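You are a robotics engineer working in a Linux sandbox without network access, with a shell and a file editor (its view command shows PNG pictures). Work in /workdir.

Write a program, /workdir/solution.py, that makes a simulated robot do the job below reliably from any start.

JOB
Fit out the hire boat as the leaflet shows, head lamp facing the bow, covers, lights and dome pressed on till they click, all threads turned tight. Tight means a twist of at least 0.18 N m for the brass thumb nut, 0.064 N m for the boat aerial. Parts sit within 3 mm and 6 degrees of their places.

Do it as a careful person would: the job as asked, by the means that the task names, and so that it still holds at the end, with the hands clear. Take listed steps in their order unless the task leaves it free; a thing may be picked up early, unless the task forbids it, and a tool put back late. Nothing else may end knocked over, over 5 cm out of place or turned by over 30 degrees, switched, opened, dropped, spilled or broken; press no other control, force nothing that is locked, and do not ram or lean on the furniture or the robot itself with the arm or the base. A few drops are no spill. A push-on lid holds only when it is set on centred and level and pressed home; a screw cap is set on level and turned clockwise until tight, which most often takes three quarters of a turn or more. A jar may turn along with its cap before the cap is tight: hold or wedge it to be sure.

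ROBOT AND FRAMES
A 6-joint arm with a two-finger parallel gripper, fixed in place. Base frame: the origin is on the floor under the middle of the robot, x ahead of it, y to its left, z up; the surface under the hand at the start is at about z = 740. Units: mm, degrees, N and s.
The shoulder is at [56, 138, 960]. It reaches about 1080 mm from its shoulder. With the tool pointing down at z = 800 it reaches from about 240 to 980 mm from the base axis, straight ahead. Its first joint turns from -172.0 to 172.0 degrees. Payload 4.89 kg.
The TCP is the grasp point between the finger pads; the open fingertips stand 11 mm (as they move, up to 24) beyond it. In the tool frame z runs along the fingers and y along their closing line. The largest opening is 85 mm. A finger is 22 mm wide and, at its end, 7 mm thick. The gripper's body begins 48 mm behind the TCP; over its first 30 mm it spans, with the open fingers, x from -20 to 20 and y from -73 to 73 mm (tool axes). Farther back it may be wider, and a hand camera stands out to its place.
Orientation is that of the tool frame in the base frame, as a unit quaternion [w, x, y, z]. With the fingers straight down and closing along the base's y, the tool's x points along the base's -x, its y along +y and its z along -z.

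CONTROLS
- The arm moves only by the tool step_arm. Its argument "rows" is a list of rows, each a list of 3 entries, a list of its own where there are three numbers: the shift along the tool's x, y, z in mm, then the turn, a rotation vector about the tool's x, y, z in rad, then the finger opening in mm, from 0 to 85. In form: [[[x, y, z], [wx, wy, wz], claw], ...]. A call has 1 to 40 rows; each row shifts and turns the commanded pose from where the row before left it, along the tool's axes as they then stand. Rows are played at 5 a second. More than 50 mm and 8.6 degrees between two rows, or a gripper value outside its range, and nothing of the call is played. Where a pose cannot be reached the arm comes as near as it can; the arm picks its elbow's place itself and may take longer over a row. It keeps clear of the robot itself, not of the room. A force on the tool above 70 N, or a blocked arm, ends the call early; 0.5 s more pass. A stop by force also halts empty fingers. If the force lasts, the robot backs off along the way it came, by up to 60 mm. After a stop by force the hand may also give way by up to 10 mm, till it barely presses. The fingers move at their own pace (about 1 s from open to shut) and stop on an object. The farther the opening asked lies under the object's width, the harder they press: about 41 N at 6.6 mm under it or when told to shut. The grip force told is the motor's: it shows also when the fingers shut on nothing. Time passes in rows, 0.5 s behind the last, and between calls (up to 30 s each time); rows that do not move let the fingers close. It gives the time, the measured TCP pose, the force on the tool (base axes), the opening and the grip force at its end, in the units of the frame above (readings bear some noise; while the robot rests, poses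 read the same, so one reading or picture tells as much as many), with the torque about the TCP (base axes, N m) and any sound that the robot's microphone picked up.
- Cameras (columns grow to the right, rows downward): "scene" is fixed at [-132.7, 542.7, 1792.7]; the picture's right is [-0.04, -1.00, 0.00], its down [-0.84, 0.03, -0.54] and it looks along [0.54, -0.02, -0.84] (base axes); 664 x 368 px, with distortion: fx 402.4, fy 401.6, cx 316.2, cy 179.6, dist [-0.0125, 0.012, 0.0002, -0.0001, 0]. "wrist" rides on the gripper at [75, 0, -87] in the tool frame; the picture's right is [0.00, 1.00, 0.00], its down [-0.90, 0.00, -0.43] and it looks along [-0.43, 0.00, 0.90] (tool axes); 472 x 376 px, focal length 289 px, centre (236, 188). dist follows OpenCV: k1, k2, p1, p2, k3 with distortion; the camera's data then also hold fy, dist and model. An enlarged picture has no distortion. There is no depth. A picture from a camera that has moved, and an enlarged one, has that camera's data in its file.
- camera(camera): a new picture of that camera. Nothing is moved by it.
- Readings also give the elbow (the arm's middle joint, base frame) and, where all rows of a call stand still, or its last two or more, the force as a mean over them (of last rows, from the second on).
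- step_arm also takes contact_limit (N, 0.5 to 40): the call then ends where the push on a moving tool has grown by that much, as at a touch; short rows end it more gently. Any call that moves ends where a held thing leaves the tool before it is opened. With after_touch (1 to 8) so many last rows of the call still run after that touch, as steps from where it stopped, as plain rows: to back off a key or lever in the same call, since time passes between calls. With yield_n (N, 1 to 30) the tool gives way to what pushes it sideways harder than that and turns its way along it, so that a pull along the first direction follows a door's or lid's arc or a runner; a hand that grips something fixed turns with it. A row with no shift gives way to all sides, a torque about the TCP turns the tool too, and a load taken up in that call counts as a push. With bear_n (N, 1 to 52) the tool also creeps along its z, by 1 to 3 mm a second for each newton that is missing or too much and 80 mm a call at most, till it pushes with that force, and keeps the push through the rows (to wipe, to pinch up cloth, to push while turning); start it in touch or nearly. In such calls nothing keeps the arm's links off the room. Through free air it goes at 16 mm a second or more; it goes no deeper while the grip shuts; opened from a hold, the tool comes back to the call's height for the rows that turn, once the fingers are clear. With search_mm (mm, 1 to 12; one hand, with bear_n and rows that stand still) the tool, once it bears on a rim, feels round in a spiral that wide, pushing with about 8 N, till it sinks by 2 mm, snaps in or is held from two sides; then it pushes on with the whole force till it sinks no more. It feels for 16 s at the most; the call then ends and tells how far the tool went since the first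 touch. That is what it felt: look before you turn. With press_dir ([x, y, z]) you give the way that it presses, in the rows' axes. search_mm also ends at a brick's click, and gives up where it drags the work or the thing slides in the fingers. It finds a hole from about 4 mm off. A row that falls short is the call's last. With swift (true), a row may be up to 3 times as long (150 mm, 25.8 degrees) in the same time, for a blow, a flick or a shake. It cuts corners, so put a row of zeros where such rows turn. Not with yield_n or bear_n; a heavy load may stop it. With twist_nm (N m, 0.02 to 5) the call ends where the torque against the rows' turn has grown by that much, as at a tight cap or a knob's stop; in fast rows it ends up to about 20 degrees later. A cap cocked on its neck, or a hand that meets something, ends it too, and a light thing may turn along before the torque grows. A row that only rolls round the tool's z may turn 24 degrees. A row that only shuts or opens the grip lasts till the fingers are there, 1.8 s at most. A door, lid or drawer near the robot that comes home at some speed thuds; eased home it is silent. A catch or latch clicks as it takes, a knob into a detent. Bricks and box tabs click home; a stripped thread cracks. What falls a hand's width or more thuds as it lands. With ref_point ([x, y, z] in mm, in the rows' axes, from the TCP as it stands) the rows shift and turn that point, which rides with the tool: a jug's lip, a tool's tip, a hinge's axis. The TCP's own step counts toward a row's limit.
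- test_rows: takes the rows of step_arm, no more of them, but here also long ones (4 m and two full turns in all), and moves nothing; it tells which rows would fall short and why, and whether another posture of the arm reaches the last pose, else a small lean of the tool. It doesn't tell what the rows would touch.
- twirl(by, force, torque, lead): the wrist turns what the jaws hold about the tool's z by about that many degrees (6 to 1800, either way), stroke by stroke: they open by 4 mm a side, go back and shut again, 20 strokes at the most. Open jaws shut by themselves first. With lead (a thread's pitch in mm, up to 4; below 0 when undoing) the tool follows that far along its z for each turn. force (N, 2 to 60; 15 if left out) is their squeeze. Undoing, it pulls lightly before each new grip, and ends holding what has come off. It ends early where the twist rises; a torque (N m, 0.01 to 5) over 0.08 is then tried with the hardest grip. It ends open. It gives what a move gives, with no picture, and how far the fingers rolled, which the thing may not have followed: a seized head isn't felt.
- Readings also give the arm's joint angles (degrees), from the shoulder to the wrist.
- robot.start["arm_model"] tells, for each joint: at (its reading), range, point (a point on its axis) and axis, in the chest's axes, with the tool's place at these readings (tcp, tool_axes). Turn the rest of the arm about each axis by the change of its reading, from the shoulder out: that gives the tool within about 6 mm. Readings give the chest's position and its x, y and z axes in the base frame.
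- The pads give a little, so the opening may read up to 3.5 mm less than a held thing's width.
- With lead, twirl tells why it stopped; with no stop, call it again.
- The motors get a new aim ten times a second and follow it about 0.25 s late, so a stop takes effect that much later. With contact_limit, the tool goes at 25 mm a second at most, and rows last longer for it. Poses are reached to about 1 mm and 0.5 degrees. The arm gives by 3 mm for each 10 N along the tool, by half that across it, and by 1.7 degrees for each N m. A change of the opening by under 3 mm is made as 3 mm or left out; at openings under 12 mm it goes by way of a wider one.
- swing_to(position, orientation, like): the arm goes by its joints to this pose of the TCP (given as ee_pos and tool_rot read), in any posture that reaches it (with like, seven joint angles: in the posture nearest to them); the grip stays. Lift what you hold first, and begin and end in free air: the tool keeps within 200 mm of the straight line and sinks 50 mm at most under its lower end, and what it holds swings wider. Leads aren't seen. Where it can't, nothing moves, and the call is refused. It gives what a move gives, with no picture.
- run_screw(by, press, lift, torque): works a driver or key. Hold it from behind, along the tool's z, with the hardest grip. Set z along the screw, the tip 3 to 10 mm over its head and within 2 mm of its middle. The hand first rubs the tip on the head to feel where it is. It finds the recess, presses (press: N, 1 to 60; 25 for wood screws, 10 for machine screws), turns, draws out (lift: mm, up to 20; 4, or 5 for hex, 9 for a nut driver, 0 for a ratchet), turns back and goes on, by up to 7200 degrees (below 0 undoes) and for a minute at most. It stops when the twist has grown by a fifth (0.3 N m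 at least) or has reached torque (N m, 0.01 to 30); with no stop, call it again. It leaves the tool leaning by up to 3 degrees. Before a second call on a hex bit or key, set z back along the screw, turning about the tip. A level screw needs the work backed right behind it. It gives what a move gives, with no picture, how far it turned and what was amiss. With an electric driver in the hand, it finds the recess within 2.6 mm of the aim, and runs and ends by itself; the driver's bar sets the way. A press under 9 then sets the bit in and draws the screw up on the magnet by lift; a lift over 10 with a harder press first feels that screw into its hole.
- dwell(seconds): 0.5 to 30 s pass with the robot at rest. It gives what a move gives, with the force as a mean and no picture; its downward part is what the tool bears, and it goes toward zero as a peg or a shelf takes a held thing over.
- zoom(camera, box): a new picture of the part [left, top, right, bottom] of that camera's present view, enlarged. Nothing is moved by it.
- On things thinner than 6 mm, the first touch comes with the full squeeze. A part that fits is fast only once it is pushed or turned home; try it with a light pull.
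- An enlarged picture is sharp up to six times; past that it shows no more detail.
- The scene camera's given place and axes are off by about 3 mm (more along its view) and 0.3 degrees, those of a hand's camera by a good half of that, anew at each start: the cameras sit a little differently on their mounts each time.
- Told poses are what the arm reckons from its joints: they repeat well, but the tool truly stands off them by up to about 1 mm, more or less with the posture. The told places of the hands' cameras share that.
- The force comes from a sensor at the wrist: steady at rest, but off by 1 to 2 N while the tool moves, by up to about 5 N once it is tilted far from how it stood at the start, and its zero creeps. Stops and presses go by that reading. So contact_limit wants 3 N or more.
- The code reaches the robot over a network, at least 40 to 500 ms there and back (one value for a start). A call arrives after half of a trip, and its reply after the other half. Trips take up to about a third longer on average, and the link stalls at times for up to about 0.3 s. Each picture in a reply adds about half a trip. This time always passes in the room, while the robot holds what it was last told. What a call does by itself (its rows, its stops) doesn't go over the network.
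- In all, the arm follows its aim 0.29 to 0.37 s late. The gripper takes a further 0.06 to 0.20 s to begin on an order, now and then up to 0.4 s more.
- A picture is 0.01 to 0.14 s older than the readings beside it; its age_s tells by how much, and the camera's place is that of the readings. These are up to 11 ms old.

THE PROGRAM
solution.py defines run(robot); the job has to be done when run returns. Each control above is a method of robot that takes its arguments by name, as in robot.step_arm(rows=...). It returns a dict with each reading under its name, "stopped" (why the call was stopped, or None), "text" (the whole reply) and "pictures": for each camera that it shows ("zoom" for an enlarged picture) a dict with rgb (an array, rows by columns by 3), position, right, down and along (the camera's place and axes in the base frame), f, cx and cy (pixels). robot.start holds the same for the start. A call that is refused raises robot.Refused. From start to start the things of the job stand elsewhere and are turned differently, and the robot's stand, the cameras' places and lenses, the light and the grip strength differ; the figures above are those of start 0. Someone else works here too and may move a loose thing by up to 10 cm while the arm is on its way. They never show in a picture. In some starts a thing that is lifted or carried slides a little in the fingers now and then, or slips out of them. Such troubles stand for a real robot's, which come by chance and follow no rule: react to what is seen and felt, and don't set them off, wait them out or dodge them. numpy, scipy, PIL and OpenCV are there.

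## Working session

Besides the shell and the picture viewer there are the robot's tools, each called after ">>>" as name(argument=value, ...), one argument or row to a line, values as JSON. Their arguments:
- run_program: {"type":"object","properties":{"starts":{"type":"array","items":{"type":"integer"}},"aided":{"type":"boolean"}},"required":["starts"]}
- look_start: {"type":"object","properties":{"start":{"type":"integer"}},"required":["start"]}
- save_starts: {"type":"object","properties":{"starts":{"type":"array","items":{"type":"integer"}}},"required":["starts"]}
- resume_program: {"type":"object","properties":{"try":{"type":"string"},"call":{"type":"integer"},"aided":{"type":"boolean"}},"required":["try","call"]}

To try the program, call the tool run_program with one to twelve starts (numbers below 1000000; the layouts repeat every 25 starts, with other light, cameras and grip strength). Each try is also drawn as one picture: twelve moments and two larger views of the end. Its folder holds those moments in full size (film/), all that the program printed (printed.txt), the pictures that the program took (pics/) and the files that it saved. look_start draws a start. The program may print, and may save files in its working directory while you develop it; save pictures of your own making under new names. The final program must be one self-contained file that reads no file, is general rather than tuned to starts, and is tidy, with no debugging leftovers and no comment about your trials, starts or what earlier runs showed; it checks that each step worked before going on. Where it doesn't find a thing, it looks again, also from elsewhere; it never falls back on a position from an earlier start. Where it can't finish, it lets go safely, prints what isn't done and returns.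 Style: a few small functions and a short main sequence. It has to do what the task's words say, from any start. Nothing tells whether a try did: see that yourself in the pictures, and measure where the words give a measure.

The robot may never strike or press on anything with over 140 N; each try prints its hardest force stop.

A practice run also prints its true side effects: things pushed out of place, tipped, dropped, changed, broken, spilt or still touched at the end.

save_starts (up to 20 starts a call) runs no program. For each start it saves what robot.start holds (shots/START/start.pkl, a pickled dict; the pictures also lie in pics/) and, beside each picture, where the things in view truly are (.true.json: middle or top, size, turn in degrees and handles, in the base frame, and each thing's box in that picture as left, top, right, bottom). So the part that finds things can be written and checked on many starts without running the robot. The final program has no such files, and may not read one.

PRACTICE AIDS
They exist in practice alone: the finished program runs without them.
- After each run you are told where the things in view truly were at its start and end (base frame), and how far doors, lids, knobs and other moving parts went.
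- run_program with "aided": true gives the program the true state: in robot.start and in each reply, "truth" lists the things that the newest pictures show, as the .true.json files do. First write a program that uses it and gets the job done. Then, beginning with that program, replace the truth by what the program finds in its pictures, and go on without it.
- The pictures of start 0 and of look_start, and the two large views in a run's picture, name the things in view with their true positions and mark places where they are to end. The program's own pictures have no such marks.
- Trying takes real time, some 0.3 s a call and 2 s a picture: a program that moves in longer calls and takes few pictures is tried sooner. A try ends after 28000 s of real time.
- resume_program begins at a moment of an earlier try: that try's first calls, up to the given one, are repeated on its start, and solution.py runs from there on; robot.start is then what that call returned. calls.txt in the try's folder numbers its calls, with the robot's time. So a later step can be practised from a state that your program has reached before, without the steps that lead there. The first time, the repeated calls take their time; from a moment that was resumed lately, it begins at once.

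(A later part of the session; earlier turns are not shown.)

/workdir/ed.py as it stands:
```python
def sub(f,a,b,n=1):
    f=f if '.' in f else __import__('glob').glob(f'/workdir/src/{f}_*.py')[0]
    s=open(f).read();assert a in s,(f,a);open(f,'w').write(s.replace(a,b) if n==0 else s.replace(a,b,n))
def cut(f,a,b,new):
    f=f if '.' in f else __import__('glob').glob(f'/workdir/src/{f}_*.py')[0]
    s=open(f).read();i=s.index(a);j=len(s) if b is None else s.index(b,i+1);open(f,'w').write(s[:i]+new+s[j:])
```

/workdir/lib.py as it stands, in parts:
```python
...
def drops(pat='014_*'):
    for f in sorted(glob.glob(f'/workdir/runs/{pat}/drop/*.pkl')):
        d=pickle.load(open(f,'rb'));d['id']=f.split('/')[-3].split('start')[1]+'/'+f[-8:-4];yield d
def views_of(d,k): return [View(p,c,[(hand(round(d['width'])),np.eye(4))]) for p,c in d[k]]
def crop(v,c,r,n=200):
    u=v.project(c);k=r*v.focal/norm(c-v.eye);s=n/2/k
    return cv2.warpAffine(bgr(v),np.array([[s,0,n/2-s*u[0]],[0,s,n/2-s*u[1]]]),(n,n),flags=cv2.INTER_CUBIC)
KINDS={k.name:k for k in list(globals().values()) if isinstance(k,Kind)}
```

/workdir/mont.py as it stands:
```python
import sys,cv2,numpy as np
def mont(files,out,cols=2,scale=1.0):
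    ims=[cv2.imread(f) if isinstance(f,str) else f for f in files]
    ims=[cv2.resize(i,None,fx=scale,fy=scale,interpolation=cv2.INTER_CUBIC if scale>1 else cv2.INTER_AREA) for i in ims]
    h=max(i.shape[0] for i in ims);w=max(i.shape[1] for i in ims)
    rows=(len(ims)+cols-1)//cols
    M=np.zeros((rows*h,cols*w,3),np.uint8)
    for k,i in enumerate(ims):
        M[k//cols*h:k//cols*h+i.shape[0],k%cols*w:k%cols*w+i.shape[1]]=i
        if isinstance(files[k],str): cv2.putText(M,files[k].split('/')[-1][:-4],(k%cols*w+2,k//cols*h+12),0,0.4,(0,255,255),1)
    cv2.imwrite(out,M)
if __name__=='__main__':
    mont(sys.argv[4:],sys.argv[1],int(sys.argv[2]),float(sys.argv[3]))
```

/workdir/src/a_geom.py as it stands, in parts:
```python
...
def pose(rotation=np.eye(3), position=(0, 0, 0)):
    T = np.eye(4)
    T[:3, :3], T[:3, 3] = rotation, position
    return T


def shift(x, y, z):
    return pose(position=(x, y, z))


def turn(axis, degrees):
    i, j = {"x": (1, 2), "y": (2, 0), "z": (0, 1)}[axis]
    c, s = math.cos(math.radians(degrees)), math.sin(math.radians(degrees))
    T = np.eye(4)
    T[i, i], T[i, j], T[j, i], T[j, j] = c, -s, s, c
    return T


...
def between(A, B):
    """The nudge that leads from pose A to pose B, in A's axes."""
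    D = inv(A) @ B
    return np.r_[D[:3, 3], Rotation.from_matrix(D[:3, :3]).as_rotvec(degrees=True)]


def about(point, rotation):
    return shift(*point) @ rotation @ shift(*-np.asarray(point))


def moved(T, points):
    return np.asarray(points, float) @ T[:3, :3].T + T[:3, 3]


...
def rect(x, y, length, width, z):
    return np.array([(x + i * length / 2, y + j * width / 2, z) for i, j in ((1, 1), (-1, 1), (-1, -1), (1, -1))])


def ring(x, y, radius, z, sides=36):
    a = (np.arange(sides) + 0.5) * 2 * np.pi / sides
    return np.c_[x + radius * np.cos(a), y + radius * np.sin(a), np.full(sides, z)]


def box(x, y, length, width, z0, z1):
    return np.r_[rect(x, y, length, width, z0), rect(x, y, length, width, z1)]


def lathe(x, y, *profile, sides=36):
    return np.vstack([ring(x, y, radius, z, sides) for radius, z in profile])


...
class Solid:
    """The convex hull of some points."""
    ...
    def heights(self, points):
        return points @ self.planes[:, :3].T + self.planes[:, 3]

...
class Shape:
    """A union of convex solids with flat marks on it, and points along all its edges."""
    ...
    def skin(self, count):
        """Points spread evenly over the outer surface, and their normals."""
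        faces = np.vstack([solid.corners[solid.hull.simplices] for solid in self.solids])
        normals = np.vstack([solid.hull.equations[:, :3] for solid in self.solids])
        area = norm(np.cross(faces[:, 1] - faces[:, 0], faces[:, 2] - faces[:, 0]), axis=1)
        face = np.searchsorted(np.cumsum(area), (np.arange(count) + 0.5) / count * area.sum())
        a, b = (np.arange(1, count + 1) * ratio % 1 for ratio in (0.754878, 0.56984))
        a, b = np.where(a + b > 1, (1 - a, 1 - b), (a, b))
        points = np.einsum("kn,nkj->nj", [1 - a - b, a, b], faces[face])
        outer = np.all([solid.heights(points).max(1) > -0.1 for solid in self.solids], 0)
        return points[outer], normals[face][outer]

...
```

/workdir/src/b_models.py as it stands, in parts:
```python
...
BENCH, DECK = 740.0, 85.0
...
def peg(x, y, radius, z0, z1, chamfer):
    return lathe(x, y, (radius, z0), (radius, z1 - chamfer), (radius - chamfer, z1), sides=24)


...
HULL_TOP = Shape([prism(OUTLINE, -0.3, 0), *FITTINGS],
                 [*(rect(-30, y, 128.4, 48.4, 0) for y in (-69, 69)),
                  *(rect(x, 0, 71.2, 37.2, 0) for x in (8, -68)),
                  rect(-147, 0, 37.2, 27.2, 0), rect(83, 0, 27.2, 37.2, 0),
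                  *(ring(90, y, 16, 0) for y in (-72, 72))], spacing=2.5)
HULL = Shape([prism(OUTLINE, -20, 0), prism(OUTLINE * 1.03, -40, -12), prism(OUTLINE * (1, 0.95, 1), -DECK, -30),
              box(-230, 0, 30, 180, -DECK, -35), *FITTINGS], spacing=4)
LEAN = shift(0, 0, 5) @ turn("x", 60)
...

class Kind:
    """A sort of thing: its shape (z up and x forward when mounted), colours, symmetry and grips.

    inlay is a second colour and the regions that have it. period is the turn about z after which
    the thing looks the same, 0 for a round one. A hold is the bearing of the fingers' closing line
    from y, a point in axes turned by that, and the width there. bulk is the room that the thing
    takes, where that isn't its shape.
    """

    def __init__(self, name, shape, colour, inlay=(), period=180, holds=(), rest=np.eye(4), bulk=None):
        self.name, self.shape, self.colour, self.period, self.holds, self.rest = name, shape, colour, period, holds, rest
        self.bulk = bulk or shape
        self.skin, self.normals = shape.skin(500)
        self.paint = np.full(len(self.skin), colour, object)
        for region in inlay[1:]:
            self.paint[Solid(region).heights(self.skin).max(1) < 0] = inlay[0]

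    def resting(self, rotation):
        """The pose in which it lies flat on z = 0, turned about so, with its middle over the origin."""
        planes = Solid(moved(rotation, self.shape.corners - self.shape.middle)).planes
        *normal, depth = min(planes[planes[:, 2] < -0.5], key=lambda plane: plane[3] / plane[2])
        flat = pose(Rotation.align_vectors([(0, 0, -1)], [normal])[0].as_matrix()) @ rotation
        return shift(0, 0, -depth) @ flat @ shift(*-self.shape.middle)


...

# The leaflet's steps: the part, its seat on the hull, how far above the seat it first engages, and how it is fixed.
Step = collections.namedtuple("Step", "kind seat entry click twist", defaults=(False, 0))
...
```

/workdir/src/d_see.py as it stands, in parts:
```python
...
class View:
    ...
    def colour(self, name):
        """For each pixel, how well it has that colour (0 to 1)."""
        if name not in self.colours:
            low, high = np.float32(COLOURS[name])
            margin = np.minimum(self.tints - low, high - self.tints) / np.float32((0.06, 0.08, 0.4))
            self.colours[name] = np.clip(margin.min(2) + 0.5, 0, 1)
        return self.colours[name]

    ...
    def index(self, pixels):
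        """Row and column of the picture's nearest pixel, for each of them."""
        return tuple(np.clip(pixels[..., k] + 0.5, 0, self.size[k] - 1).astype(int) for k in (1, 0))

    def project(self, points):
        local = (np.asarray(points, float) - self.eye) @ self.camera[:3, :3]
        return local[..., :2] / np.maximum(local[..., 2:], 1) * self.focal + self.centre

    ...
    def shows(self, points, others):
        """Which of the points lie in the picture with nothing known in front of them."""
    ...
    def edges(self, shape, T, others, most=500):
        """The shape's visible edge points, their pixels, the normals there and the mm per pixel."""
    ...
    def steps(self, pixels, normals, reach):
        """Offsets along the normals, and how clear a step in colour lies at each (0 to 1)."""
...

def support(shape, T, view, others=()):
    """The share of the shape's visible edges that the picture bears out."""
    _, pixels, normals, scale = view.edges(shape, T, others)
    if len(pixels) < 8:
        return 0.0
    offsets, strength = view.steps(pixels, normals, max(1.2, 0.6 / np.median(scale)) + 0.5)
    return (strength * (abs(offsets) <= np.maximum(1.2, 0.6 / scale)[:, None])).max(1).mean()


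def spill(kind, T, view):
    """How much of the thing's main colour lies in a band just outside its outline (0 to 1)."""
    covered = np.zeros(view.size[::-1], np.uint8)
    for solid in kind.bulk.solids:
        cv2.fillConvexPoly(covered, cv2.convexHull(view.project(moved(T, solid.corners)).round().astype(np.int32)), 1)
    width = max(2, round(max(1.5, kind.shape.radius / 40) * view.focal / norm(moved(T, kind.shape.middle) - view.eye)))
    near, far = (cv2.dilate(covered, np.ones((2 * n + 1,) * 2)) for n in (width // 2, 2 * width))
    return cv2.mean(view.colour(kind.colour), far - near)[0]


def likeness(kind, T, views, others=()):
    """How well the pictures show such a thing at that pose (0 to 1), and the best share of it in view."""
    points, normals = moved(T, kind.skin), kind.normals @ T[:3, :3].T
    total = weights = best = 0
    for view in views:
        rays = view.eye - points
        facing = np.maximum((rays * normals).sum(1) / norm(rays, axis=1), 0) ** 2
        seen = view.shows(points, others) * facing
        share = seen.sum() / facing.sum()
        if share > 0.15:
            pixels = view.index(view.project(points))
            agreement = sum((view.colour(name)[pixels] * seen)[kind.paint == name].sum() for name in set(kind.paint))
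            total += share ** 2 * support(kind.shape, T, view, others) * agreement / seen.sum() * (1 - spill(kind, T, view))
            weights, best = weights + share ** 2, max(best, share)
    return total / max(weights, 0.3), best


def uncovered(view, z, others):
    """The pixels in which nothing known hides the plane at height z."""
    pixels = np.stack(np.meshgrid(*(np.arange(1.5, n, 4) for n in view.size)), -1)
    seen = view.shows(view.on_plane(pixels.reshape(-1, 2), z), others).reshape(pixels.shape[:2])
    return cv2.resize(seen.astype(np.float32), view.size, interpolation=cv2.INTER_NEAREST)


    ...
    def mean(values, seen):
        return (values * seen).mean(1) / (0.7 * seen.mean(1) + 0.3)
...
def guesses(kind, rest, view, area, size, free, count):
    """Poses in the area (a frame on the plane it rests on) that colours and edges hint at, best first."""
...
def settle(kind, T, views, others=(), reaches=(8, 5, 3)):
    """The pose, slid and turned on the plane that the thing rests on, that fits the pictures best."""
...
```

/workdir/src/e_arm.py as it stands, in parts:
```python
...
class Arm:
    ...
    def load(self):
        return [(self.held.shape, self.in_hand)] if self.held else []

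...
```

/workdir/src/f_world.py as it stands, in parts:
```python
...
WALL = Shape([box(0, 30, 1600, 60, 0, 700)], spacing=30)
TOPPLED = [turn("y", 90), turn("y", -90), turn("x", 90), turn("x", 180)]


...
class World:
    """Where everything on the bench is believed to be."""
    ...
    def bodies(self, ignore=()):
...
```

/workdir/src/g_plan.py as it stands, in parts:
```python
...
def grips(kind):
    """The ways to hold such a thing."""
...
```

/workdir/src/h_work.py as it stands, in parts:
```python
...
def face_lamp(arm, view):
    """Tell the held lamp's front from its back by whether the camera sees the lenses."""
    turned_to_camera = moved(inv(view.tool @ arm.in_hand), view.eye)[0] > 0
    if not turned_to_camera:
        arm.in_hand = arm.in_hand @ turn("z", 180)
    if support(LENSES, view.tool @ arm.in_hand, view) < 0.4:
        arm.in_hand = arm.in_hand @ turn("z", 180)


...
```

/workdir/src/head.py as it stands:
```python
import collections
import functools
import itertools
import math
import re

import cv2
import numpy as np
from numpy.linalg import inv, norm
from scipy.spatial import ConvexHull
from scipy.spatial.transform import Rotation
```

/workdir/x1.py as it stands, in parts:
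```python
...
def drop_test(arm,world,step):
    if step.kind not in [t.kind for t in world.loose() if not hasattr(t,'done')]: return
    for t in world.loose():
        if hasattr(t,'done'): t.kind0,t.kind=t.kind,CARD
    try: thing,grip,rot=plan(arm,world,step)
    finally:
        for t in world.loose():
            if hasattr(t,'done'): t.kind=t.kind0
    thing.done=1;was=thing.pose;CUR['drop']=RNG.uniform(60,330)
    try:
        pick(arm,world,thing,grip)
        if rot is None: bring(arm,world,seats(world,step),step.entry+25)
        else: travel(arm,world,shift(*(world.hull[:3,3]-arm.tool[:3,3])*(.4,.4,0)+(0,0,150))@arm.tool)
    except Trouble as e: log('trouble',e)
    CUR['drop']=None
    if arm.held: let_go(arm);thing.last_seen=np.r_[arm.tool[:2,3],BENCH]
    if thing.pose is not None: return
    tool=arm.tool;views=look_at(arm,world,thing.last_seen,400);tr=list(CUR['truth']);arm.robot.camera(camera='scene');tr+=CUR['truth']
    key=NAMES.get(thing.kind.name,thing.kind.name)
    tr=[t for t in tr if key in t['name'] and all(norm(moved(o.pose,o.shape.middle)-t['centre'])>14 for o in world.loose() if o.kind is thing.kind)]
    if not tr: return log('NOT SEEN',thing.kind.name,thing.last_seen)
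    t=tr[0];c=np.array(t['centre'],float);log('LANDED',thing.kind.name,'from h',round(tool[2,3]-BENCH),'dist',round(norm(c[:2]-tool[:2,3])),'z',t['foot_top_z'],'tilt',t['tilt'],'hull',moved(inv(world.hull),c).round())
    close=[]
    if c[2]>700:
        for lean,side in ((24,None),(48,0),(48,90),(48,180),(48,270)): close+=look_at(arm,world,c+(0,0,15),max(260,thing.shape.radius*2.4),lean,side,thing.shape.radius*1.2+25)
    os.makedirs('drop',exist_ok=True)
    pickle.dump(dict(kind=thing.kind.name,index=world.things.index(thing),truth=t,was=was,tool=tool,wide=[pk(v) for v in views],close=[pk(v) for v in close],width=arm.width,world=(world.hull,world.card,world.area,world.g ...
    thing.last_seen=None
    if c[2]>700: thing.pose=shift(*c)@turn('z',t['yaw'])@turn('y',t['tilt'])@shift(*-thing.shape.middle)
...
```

View /workdir/tmp/m.png

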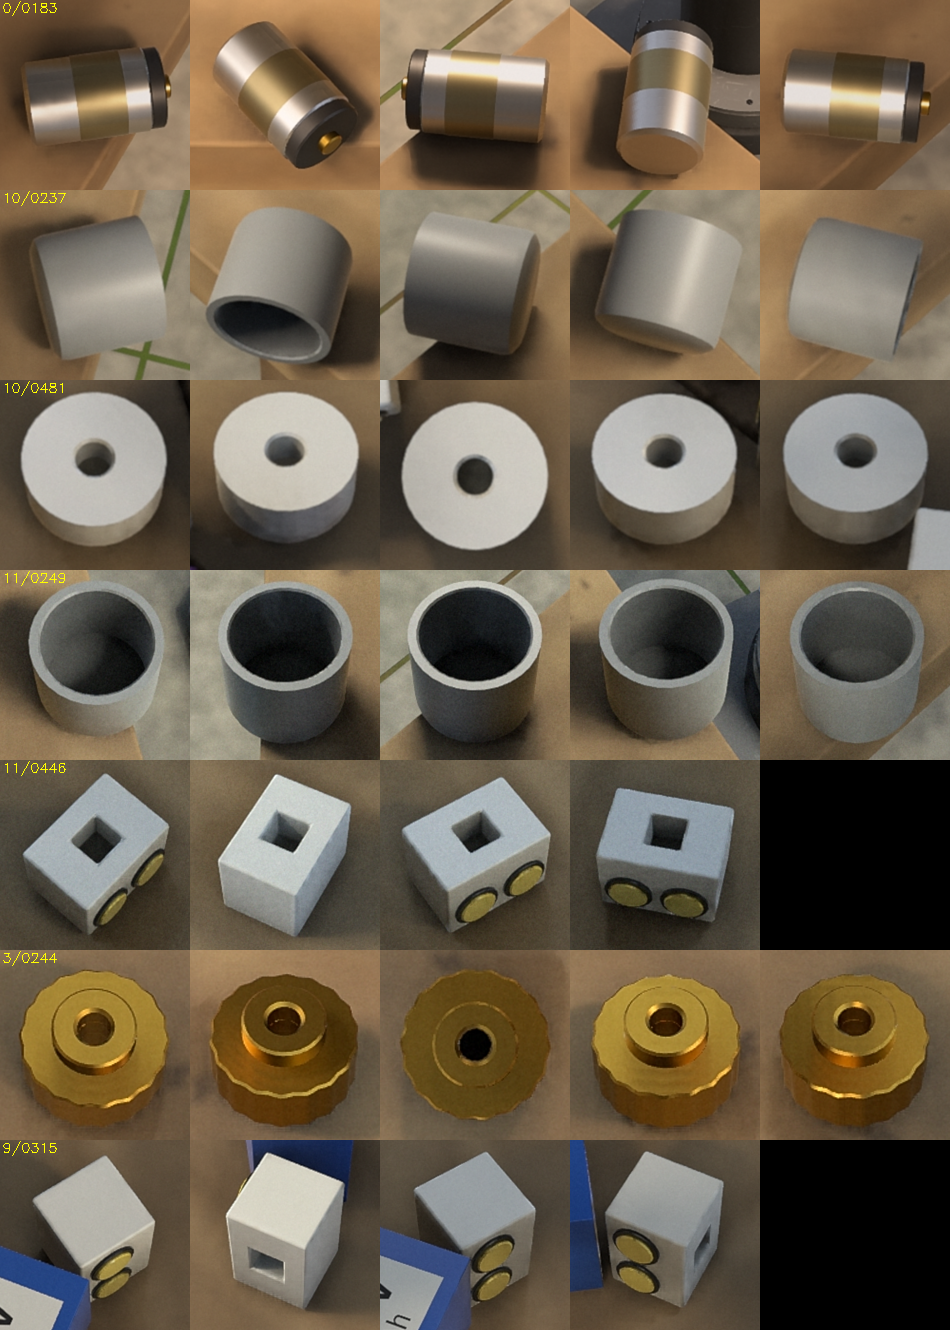

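```bash
cd /workdir && cat > t5.py <<'E'
from lib import *
rows=[];seen=collections.Counter()
for d in drops():
    t=d['truth']
    if t['tilt']>10 and d['kind'] in('hopper','handle','aerial') and not seen[d['kind']] and len(d['close'])>3:
        seen[d['kind']]=1;ims=[crop(v,np.array(t['centre']),KINDS[d['kind']].shape.radius*1.1,290) for v in views_of(d,'close')[:4]];cv2.putText(ims[0],d['id'],(2,12),0,.45,(0,255,255));rows=ims+rows
    if t['foot_top_z'][0]>760 and d['close']:
        im=crop(views_of(d,'close')[0],np.array(t['centre']),KINDS[d['kind']].shape.radius*1.2+25,290);cv2.putText(im,d['id']+d['kind'],(2,12),0,.45,(0,255,255));rows.append(im)
mont(rows,'tmp/m.png',4,.8)
E
python3 t5.py
```

```text
(no output)
```

View /workdir/tmp/m.png

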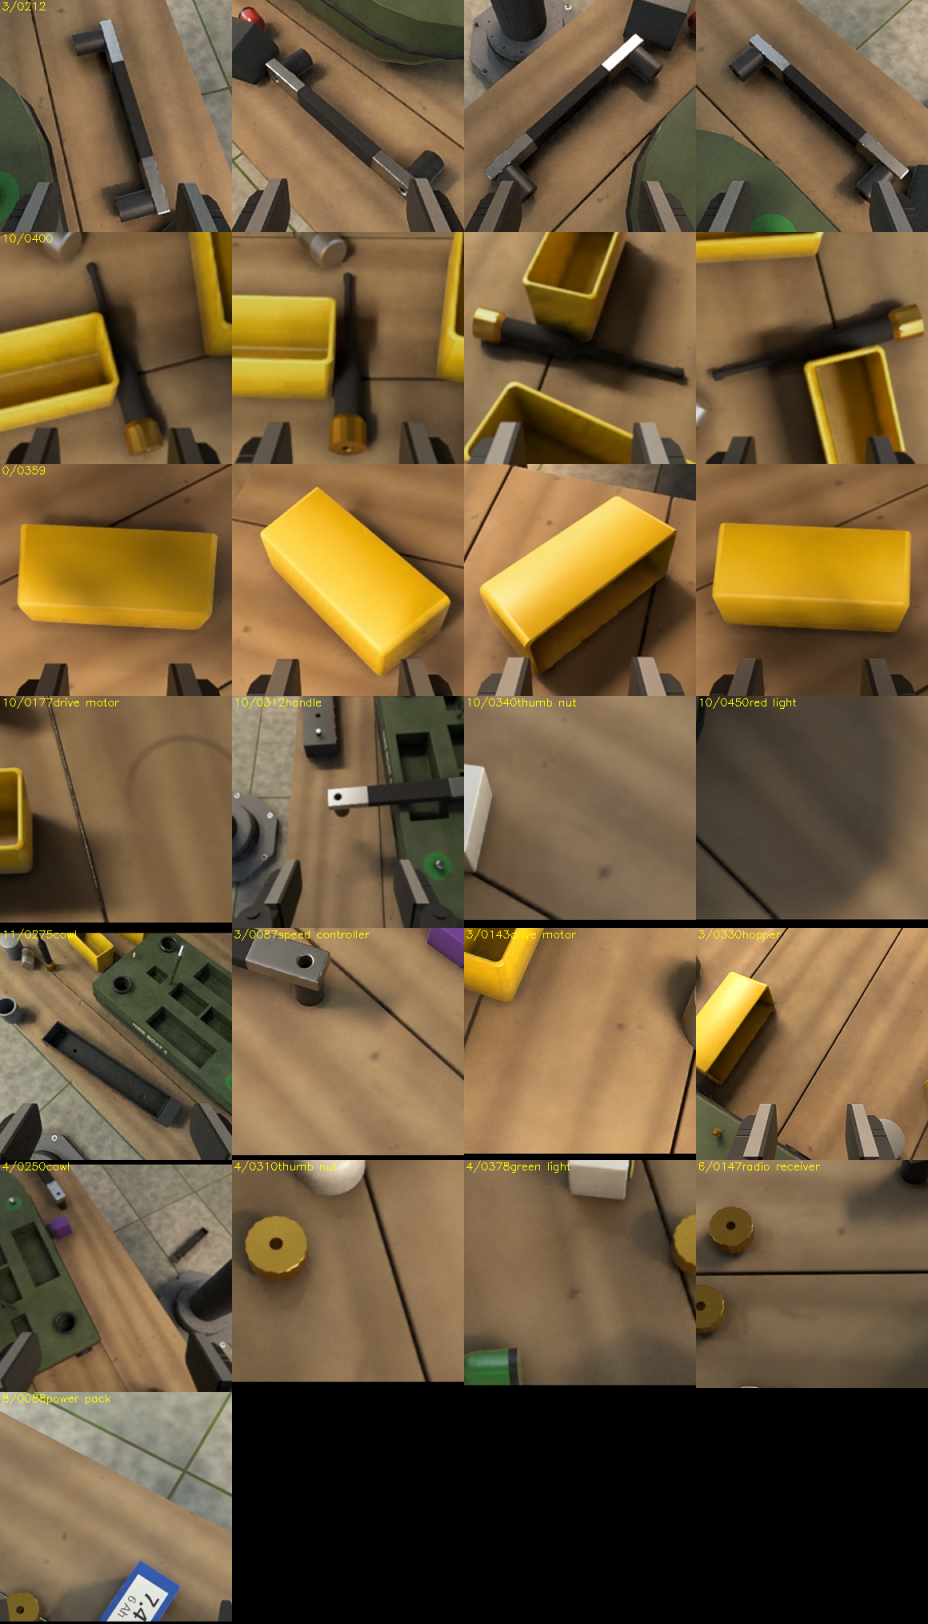

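```bash
cd /workdir && cp -r src src_013 && python3 - <<'E'
from ed import *
cut('b','class Kind:','# The leaflet\'s steps','''TOPPLED = [turn("y", 90), turn("x", 90), turn("x", 180), turn("y", -90), turn("x", -90)]


class Kind:
    """A sort of thing: its shape (z up and x forward when mounted), colours, symmetry and grips.

    inlays are further colours, each with the region that has it. period is the turn about z after
    which the thing looks the same, 0 for a round one. A hold is the bearing of the fingers' closing
    line from y, a point in axes turned by that, and the width there. bulk is the room that the
    thing takes, where that isn't its shape.
    """

    def __init__(self, name, shape, colour, inlays=(), period=180, holds=(), rest=np.eye(4), bulk=None):
        self.name, self.shape, self.colour, self.period, self.holds, self.rest = name, shape, colour, period, holds, rest
        self.bulk = bulk or shape
        self.skin, self.normals, self.patch = shape.skin(500)
        self.paint = np.full(len(self.skin), colour, object)
        for inlay, region in inlays:
            self.paint[Solid(region).heights(self.skin).max(1) < 0] = inlay

    def resting(self, rotation):
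        """The pose in which it lies flat on z = 0, turned about so, with its middle over the origin."""
        planes = Solid(moved(rotation, self.shape.corners - self.shape.middle)).planes
        *normal, depth = min(planes[planes[:, 2] < -0.5], key=lambda plane: plane[3] / plane[2])
        flat = pose(Rotation.align_vectors([(0, 0, -1)], [normal])[0].as_matrix()) @ rotation
        return shift(0, 0, -depth) @ flat @ shift(*-self.shape.middle)

    def landings(self):
        """The poses in which it may come to rest after a fall."""
        rotations = TOPPLED[:3:2] if self.period == 0 else TOPPLED[:3] if self.period == 180 else TOPPLED
        sizes = [np.ptp(moved(rotation, self.shape.corners), axis=0) for rotation in rotations]
        return [self.resting(rotation) for rotation, size in [(np.eye(4), np.ones(3)), *zip(rotations, sizes)]
                if size[2] < 2.7 * min(size[:2])]


def block(length, width, height, chamfer):
    return np.r_[rect(0, 0, length - 2 * chamfer, width - 2 * chamfer, 0), box(0, 0, length, width, chamfer, height)]


def side_light(colour):
    body = lathe(0, 0, (11.65, 0), (11.45, 19.4), (10.4, 24.5), (7.35, 28), (4, 29), sides=24)
    return Kind(colour + " light", Shape([body], [ring(0, 0, 4.65, 0)[::-1]]), colour,
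                [("dark", box(0, 0, 30, 30, -1, 5.5))], 0, [(0, (0, 0, 16), 23)], turn("y", 90))


BOAT = Kind("hull", HULL_TOP, "olive", period=360, bulk=HULL)
CARD = Kind("leaflet", Shape([moved(LEAN, box(0, 153, 426, 306, -1, 0)), box(0, 105, 426, 198, 0, 1)],
                             [moved(LEAN, rect(0, 153, 412, 294, 0))], 4), "light", period=360)
PACK = Kind("power pack", Shape([block(69.7, 35.8, 46, 2)], [rect(0, 0, 50.4, 26.4, 46)]),
            "blue", [("light", box(0, 0, 50.4, 26.4, 45, 47))], 180,
            [*((0, (x, 0, 37), 36) for x in (0, -18, 18)), (90, (0, 0, 37), 70), (90, (0, 0, 23), 70), (0, (0, 0, 23), 36)])
CONTROLLER = Kind("speed controller", Shape([block(26, 36, 33.6, 2), box(0, 0, 23.7, 32, 33, 40.3)]), "purple", (), 180,
                  [(0, (0, 0, 32), 36), (90, (0, 0, 32), 26), (0, (0, 0, 20), 36), (90, (0, 0, 20), 26)])
RECEIVER = Kind("radio receiver", Shape([block(35.7, 25.8, 40, 2)], [rect(0, 0, 26, 18.7, 40)]),
                "orange", [("dark", box(0, 0, 26, 18.7, 39, 41))], 180,
                [(0, (0, 0, 33), 26), (90, (0, 0, 33), 36), (0, (0, 0, 20), 26), (90, (0, 0, 20), 36)])
MOTOR = Kind("drive motor", Shape([lathe(0, 0, (12.9, 0), (13.9, 1), (13.9, 41)), lathe(0, 0, (13.6, 41), (13.3, 44.7)),
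                                   lathe(0, 0, (3.5, 44), (3.5, 48), sides=24)]),
             "dark", [("any", box(0, 0, 30, 30, -1, 41))], 0, [(0, (0, 0, 42), 28), (0, (0, 0, 26), 28)])
COVER = Kind("motor cover", Shape([lathe(0, 0, (23, 0), (23, 37.1), (20.5, 40))], [ring(0, 0, 19.3, 0)[::-1]]),
             "light", [("metal", lathe(0, 0, (19.3, -1), (19.3, 1)))], 0, [(0, (0, 0, 26), 46), (0, (0, 0, 16), 46)])
COWL = Kind("cowl", Shape([np.r_[box(5, 0, 300, 54, 0, 9), rect(-5.5, 0, 279, 54, 32)], peg(-126, 0, 4.6, 31, 42, 1.3)],
                          [ring(x, 0, 4.1, 32) for x in (85, -85)], 2), "dark", (), 360, [(0, (x, 0, 19), 54) for x in (-10, -25, 10)])
HANDLE = Kind("handle", Shape([box(0, 0, 196, 23.8, 32, 42), *(lathe(x, 0, (10.7, 0), (10.7, 33), sides=24) for x in (-85, 85))],
                              [rect(0, 0, 100, 23.8, 42), *(ring(x, 0, 4.4, 42) for x in (-85, 85))]),
              "dark", [("metal", box(x, 0, 50, 30, -1, 43)) for x in (-75, 75)], 180,
              [*((0, (x, 0, 37), 24) for x in (-10, -25, 15)), *((90, (0, y, 12), 21.4) for y in (-85, 85))])
NUT = Kind("thumb nut", Shape([lathe(0, 0, (14.4, 4.6), (14.4, 17)), lathe(0, 0, (8, 0), (8, 5))],
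                              [ring(0, 0, 3.25, 17), ring(0, 0, 3.6, 0)[::-1]]),
           "brass", (), 0, [(0, (0, 0, 16), 29.3), (0, (0, 0, 9), 29.3)])
AERIAL = Kind("aerial", Shape([lathe(0, 0, (12.1, 0), (11.9, 16), (9.2, 20.7), sides=24),
                               lathe(0, 0, (9.2, 20), (8.9, 69), (3.6, 82), sides=24),
                               lathe(0, 0, (3.6, 80), (3.2, 147), sides=12),
                               lathe(0, 0, (3.2, 146), (4.4, 150), (4.4, 153), (2.4, 155), sides=12)]),
              "dark", [("any", box(0, 0, 30, 30, -1, 20.5))], 0, [(0, (0, 0, 112), 8), (0, (0, 0, 45), 18)])
HOPPER = Kind("hopper", Shape([np.r_[rect(0, 0, 122, 44, 0), rect(0, 0, 129.4, 49.4, 55)]], [rect(0, 0, 124.4, 44.4, 55)]),
              "yellow", (), 180, [*((0, (0, y, 47), 2.9) for y in (-23, 23)), (0, (0, 0, 47), 49.4),
                                  *((90, (0, y, 47), 2.9) for y in (-63, 63))],
              bulk=Shape([*(np.r_[rect(0, 20.8 * n, 122, 2.5, 0), rect(0, 23.5 * n, 129.4, 2.5, 55)] for n in (-1, 1)),
                          *(np.r_[rect(59.8 * n, 0, 2.5, 44, 0), rect(63.5 * n, 0, 2.5, 49.4, 55)] for n in (-1, 1)),
                          box(0, 0, 122, 44, 0, 2.5)]))
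LENSES = [moved(shift(0, y, 17) @ turn("y", 90), lathe(0, 0, (9, 14), (9, 15.2), sides=24)) for y in (-10, 10)]
LAMP = Kind("head lamp", Shape([box(0, 0, 29.3, 41.6, 0, 30), *LENSES], [rect(0, 0, 12.4, 12.4, 0)[::-1]]), "light",
            [("any", box(15, 0, 3, 38, 8, 26)), ("metal", box(0, 0, 13, 13, -1, 1))], 360,
            [(0, (0, 0, 21), 42), (0, (0, 0, 13), 42), (90, (0, 0, 17), 31)])
GREEN, RED = side_light("green"), side_light("red")
DOME = Kind("dome", Shape([lathe(0, 0, (18, 0), (18, 15), (16, 20), (11, 23), (4, 24))], [ring(0, 0, 4.7, 0)[::-1]]),
            "light", (), 0, [(0, (0, 0, 15), 36), (0, (0, 0, 8), 36)])

''')
sub('a','''"""Points spread evenly over the outer surface, and their normals."""''','''"""Points spread evenly over the outer surface, their normals, and the area that each stands for."""''')
sub('a','return points[outer], normals[face][outer]','return points[outer], normals[face][outer], area.sum() / 2 / count')
sub('f','TOPPLED = [turn("y", 90), turn("y", -90), turn("x", 90), turn("x", 180)]\n','')
sub('h','support(LENSES,','support(Shape(LENSES),')
cut('d','def support(','def spill(','''def borne(shape, T, view, others=(), most=500):
    """For each of the shape's visible edge points, how well the picture bears it out (0 to 1)."""
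    _, pixels, normals, scale = view.edges(shape, T, others, most)
    if len(pixels) < 8:
        return np.zeros(1)
    offsets, strength = view.steps(pixels, normals, max(1.2, 0.6 / np.median(scale)) + 0.5)
    return (strength * (abs(offsets) <= np.maximum(1.2, 0.6 / scale)[:, None])).max(1)


def support(shape, T, view, others=()):
    return borne(shape, T, view, others).mean()


''')
cut('d','def likeness(','def uncovered(','''def tinted(kind, T, view, others):
    """For each skin point, how squarely it faces the camera, whether it shows, and how well its colour agrees."""
    points = moved(T, kind.skin)
    rays, pixels = view.eye - points, view.index(view.project(points))
    facing = np.maximum((rays * (kind.normals @ T[:3, :3].T)).sum(1) / norm(rays, axis=1), 0)
    return facing, view.shows(points, others), sum(view.colour(name)[pixels] * (kind.paint == name) for name in set(kind.paint))


def likeness(kind, T, views, others=()):
    """How well the pictures show such a thing at that pose (0 to 1), and the best share of it in view."""
    total = weights = best = 0
    for view in views:
        facing, shown, agreement = tinted(kind, T, view, others)
        share = facing ** 2 @ shown / (facing @ facing)
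        if share > 0.15:
            colours = np.average(agreement, weights=facing ** 2 * shown)
            total += share ** 2 * support(kind.shape, T, view, others) * colours * (1 - spill(kind, T, view))
            weights, best = weights + share ** 2, max(best, share)
    return total / max(weights, 0.3), best


def evidence(kind, T, views, others):
    """How much more of the edges and colours speaks for that pose than against it."""
    total = 0
    for view in views:
        facing, shown, agreement = tinted(kind, T, view, others)
        total += (borne(kind.shape, T, view, others, 5000) - 0.4).sum()
        total += (facing * shown * (kind.paint != "any")) @ (agreement - 0.5) * kind.patch / 20
    return total


''')
open('src/d_see.py','a').write('''

def lie_of(kind, views, areas, others):
    """The pose in which a fallen thing lies on one of the areas, told from close pictures of it."""
    size, found = (kind.shape.radius + 60,) * 2, []
    for view, area in itertools.product(views, areas):
        free = uncovered(view, area[2, 3] + 2, others)
        for rest in kind.landings():
            for T in guesses(kind, rest, view, area, size, free, 1):
                if not any(abs(between(T, other)).max() < 6 for other in found):
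                    found.append(T)
    ways = [about(moved(T, kind.shape.middle), turn("z", way)) @ T for T in found for way in (0, 180)
            if not way or kind.period == 360 or abs(T[2, 2]) < 0.9]
    poses = [settle(kind, T, views, others, max(5, kind.shape.radius / 10) * np.array((1.2, 0.7, 0.4))) for T in ways]
    return sorted(poses, key=lambda T: -evidence(kind, T, views, others))
''')
E
cat > t6.py <<'E'
from lib import *
def world_d(d):
    w=World();w.hull,w.card,w.area,w.ground,P=d['world']
    for t,p in zip(w.things,P): t.pose,t.seat,t.last_seen=p
    return w
def cls(T): return 'up' if T[2,2]>.9 else 'top' if T[2,2]<-.9 else ('x' if abs(T[2,0])>.7 else 'y')
if __name__=='__main__':
  out={};rng=np.random.default_rng(0)
  for d in drops():
    t=d['truth'];K=KINDS[d['kind']]
    if not any(a in d['kind'] for a in sys.argv[1:]) or not d['close'] or not d['wide'] or t['foot_top_z'][0]>750: continue
    w=world_d(d);V=views_of(d,'close')[1:] or views_of(d,'close');o=w.bodies();t0=time.time();c=np.array(t['centre'])
    P=lie_of(K,V,[shift(*(c[:2]+rng.normal(0,5,2)),BENCH)],o)
    if not P: print(d['id'],d['kind'],'NONE');continue
    T=P[0];e=[evidence(K,p,V,o) for p in P]
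    def differs(p): return p[:3,2]@T[:3,2]<.8 or (K.period and abs(p[:3,0]@T[:3,0])<.8)
    j=next((i for i,p in enumerate(P) if differs(p)),None);tilt=math.degrees(math.acos(np.clip(T[2,2],-1,1)));err=norm(moved(T,K.shape.middle)-c)
    print(d['id'],d['kind'][-8:],len(V),cls(T),f'err {err:.0f} ev {e[0]:.0f}',j and f'2nd {cls(P[j])} {e[j]:.0f}',f'like {likeness(K,T,V,o)[0]:.2f} {time.time()-t0:.0f}s','BAD %d'%t['tilt'] if abs(tilt-t['tilt'])>15 or err>5 else '',flush=True)
    pickle.dump(T,open(f"tmp/lie_{d['id'].replace('/','_')}.pkl",'wb'))
E
(python3 t6.py pack controller receiver 'drive' > tmp/o1.txt 2>&1 & python3 t6.py cover cowl handle nut aerial hopper lamp light dome > tmp/o2.txt 2>&1; wait); sort -k2,2 -s tmp/o1.txt tmp/o2.txt | cut -c1-90
```

```text
10/0400 aerial 4 x err 1 ev 296 2nd up -212 like 0.48 1s 
10/0284 cowl 4 up err 1 ev 1903 2nd top 1029 like 0.56 9s 
3/0181 cowl 4 up err 0 ev 1133 2nd top 258 like 0.41 7s 
6/0274 cowl 4 up err 0 ev 1563 2nd top 790 like 0.72 7s 
10/0481 dome 4 top err 1 ev 192 2nd x 38 like 0.56 2s 
3/0392 dome 3 top err 1 ev 250 2nd x 45 like 0.69 1s 
8/0299 dome 3 top err 1 ev 251 2nd x 60 like 0.68 1s 
9/0378 dome 4 top err 1 ev 378 2nd up 66 like 0.82 2s 
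11/0446 ead lamp 3 top err 0 ev 384 2nd x 368 like 0.69 4s 
9/0315 ead lamp 3 y err 1 ev 308 2nd y 230 like 0.64 4s 
0/0387 ed light 3 x err 1 ev 213 2nd x 45 like 0.73 1s 
6/0452 ed light 4 x err 1 ev 116 2nd x 20 like 0.76 1s 
8/0267 en light 3 x err 1 ev 168 2nd x 26 like 0.63 1s 
9/0343 en light 3 x err 1 ev 125 2nd up 37 like 0.60 1s 
11/0306 handle 4 up err 1 ev 1398 2nd y 124 like 0.67 4s 
3/0212 handle 4 y err 1 ev 1093 2nd top 177 like 0.60 4s 
4/0281 handle 4 up err 0 ev 1435 2nd y -223 like 0.67 5s 
6/0305 handle 4 y err 31 ev 1077 2nd y 988 like 0.38 5s BAD 90
0/0330 hopper 3 up err 1 ev 1097 2nd y 535 like 0.70 10s 
0/0359 hopper 3 y err 1 ev 852 2nd y 442 like 0.61 10s 
11/0418 hopper 4 y err 1 ev 1070 2nd top 488 like 0.69 13s 
3/0302 hopper 2 up err 1 ev 755 2nd y 491 like 0.74 6s 
4/0347 hopper 4 y err 0 ev 897 2nd top 327 like 0.57 12s 
6/0389 hopper 4 y err 1 ev 1065 2nd y 565 like 0.60 11s 
10/0368 humb nut 3 up err 1 ev 273 2nd x -14 like 0.81 1s 
11/0338 humb nut 4 up err 1 ev 346 2nd top 98 like 0.83 1s 
11/0366 humb nut 3 up err 1 ev 268 2nd top 51 like 0.79 1s 
3/0244 humb nut 4 top err 1 ev 425 2nd up 131 like 0.83 1s 
3/0272 humb nut 3 up err 1 ev 273 2nd top 47 like 0.79 1s 
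6/0339 humb nut 4 up err 1 ev 347 2nd top 34 like 0.82 1s 
9/0281 humb nut 3 up err 1 ev 254 2nd x -21 like 0.76 1s 
0/0121 ntroller 4 x err 1 ev 546 2nd x 242 like 0.85 3s 
10/0123 ntroller 4 up err 1 ev 394 2nd top 219 like 0.69 3s 
11/0122 ntroller 4 x err 1 ev 486 2nd x 302 like 0.82 3s 
4/0118 ntroller 4 y err 1 ev 354 2nd y 234 like 0.70 3s 
6/0119 ntroller 4 up err 1 ev 395 2nd top 306 like 0.67 3s 
9/0121 ntroller 4 x err 1 ev 359 2nd x 188 like 0.78 3s 
0/0230 or cover 4 up err 0 ev 355 2nd top 104 like 0.67 3s 
10/0237 or cover 4 x err 1 ev 237 2nd x 94 like 0.30 4s 
11/0249 or cover 4 top err 0 ev 592 2nd up -25 like 0.46 3s 
4/0206 or cover 4 up err 0 ev 331 2nd top 160 like 0.64 3s 
6/0240 or cover 4 up err 1 ev 322 2nd top 143 like 0.73 3s 
0/0152 receiver 4 up err 1 ev 408 2nd top 155 like 0.54 3s 
10/0155 receiver 4 x err 1 ev 457 2nd x 312 like 0.83 3s 
11/0153 receiver 4 x err 0 ev 423 2nd x 300 like 0.87 3s 
3/0115 receiver 3 y err 1 ev 413 2nd y 285 like 0.87 2s 
4/0150 receiver 4 y err 0 ev 387 2nd y 364 like 0.74 3s 
9/0152 receiver 4 y err 1 ev 462 2nd y 403 like 0.85 3s 
0/0183 ve motor 4 x err 0 ev 219 2nd x 89 like 0.52 2s 
10/0206 ve motor 3 top err 17 ev -95 2nd x -115 like 0.15 1s BAD 90
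11/0183 ve motor 3 top err 19 ev -79 2nd x -80 like 0.19 1s BAD 90
11/0215 ve motor 4 x err 6 ev 77 2nd x 38 like 0.34 2s BAD 90
4/0181 ve motor 4 x err 0 ev 162 2nd x 48 like 0.49 2s 
6/0178 ve motor 4 x err 1 ev 215 2nd x 95 like 0.55 2s 
6/0209 ve motor 4 x err 1 ev 191 2nd x 4 like 0.56 2s 
8/0145 ve motor 4 x err 1 ev 274 2nd x 55 like 0.59 2s 
9/0194 ve motor 2 x err 1 ev 79 2nd x 0 like 0.54 1s 
0/0062 wer pack 4 top err 1 ev 595 2nd y 201 like 0.77 7s 
0/0090 wer pack 3 up err 0 ev 693 2nd top 122 like 0.74 6s 
10/0060 wer pack 3 up err 1 ev 650 2nd top 68 like 0.68 5s 
10/0092 wer pack 4 y err 1 ev 774 2nd y 427 like 0.77 8s 
11/0062 wer pack 4 up err 0 ev 1024 2nd top 186 like 0.85 8s 
11/0090 wer pack 3 y err 0 ev 620 2nd y 443 like 0.87 6s 
3/0059 wer pack 2 up err 1 ev 574 2nd top 102 like 0.88 4s 
4/0059 wer pack 3 up err 0 ev 680 2nd top 38 like 0.76 6s 
4/0087 wer pack 3 y err 1 ev 518 2nd y 215 like 0.72 7s 
6/0063 wer pack 4 up err 1 ev 686 2nd top 107 like 0.64 8s 
6/0088 wer pack 2 y err 1 ev 371 2nd y 195 like 0.83 4s 
8/0059 wer pack 3 y err 0 ev 565 2nd y 414 like 0.81 5s 
9/0062 wer pack 4 up err 1 ev 779 2nd top 86 like 0.71 7s 
9/0090 wer pack 3 up err 1 ev 653 2nd top 110 like 0.72 5s 
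```

```bash
cd /workdir && cat > t7.py <<'E'
from t6 import *
D={d['id']:d for d in drops() if d['id'] in [a.split(':')[0] for a in sys.argv[1:]]};ims=[]
for a in sys.argv[1:]:
    i,k=a.split(':');d=D[i];K=KINDS[d['kind']];T=pickle.load(open(f"tmp/lie_{i.replace('/','_')}.pkl",'rb'));V=views_of(d,'close');T=settle(K,T,V,(),(3,2,1));v=V[int(k)]
    c=moved(T,K.shape.middle);n=330;u=v.project(c);s=n/2/(K.shape.radius*1.05*v.focal/norm(c-v.eye));im=crop(v,c,K.shape.radius*1.05,n)
    for p in (v.edges(K.shape,T,(),3000)[1]-u)*s+n/2: cv2.circle(im,tuple(int(round(x)) for x in p),1,(255,255,0),-1)
    ims.append(im)
mont(ims,'tmp/m.png',4)
E
python3 t7.py 0/0183:2 8/0145:1 10/0206:0 11/0183:0 10/0237:0 10/0237:3 9/0378:1 0/0359:2 11/0446:2 9/0315:3 4/0118:0 10/0400:2
```

```text
(no output)
```

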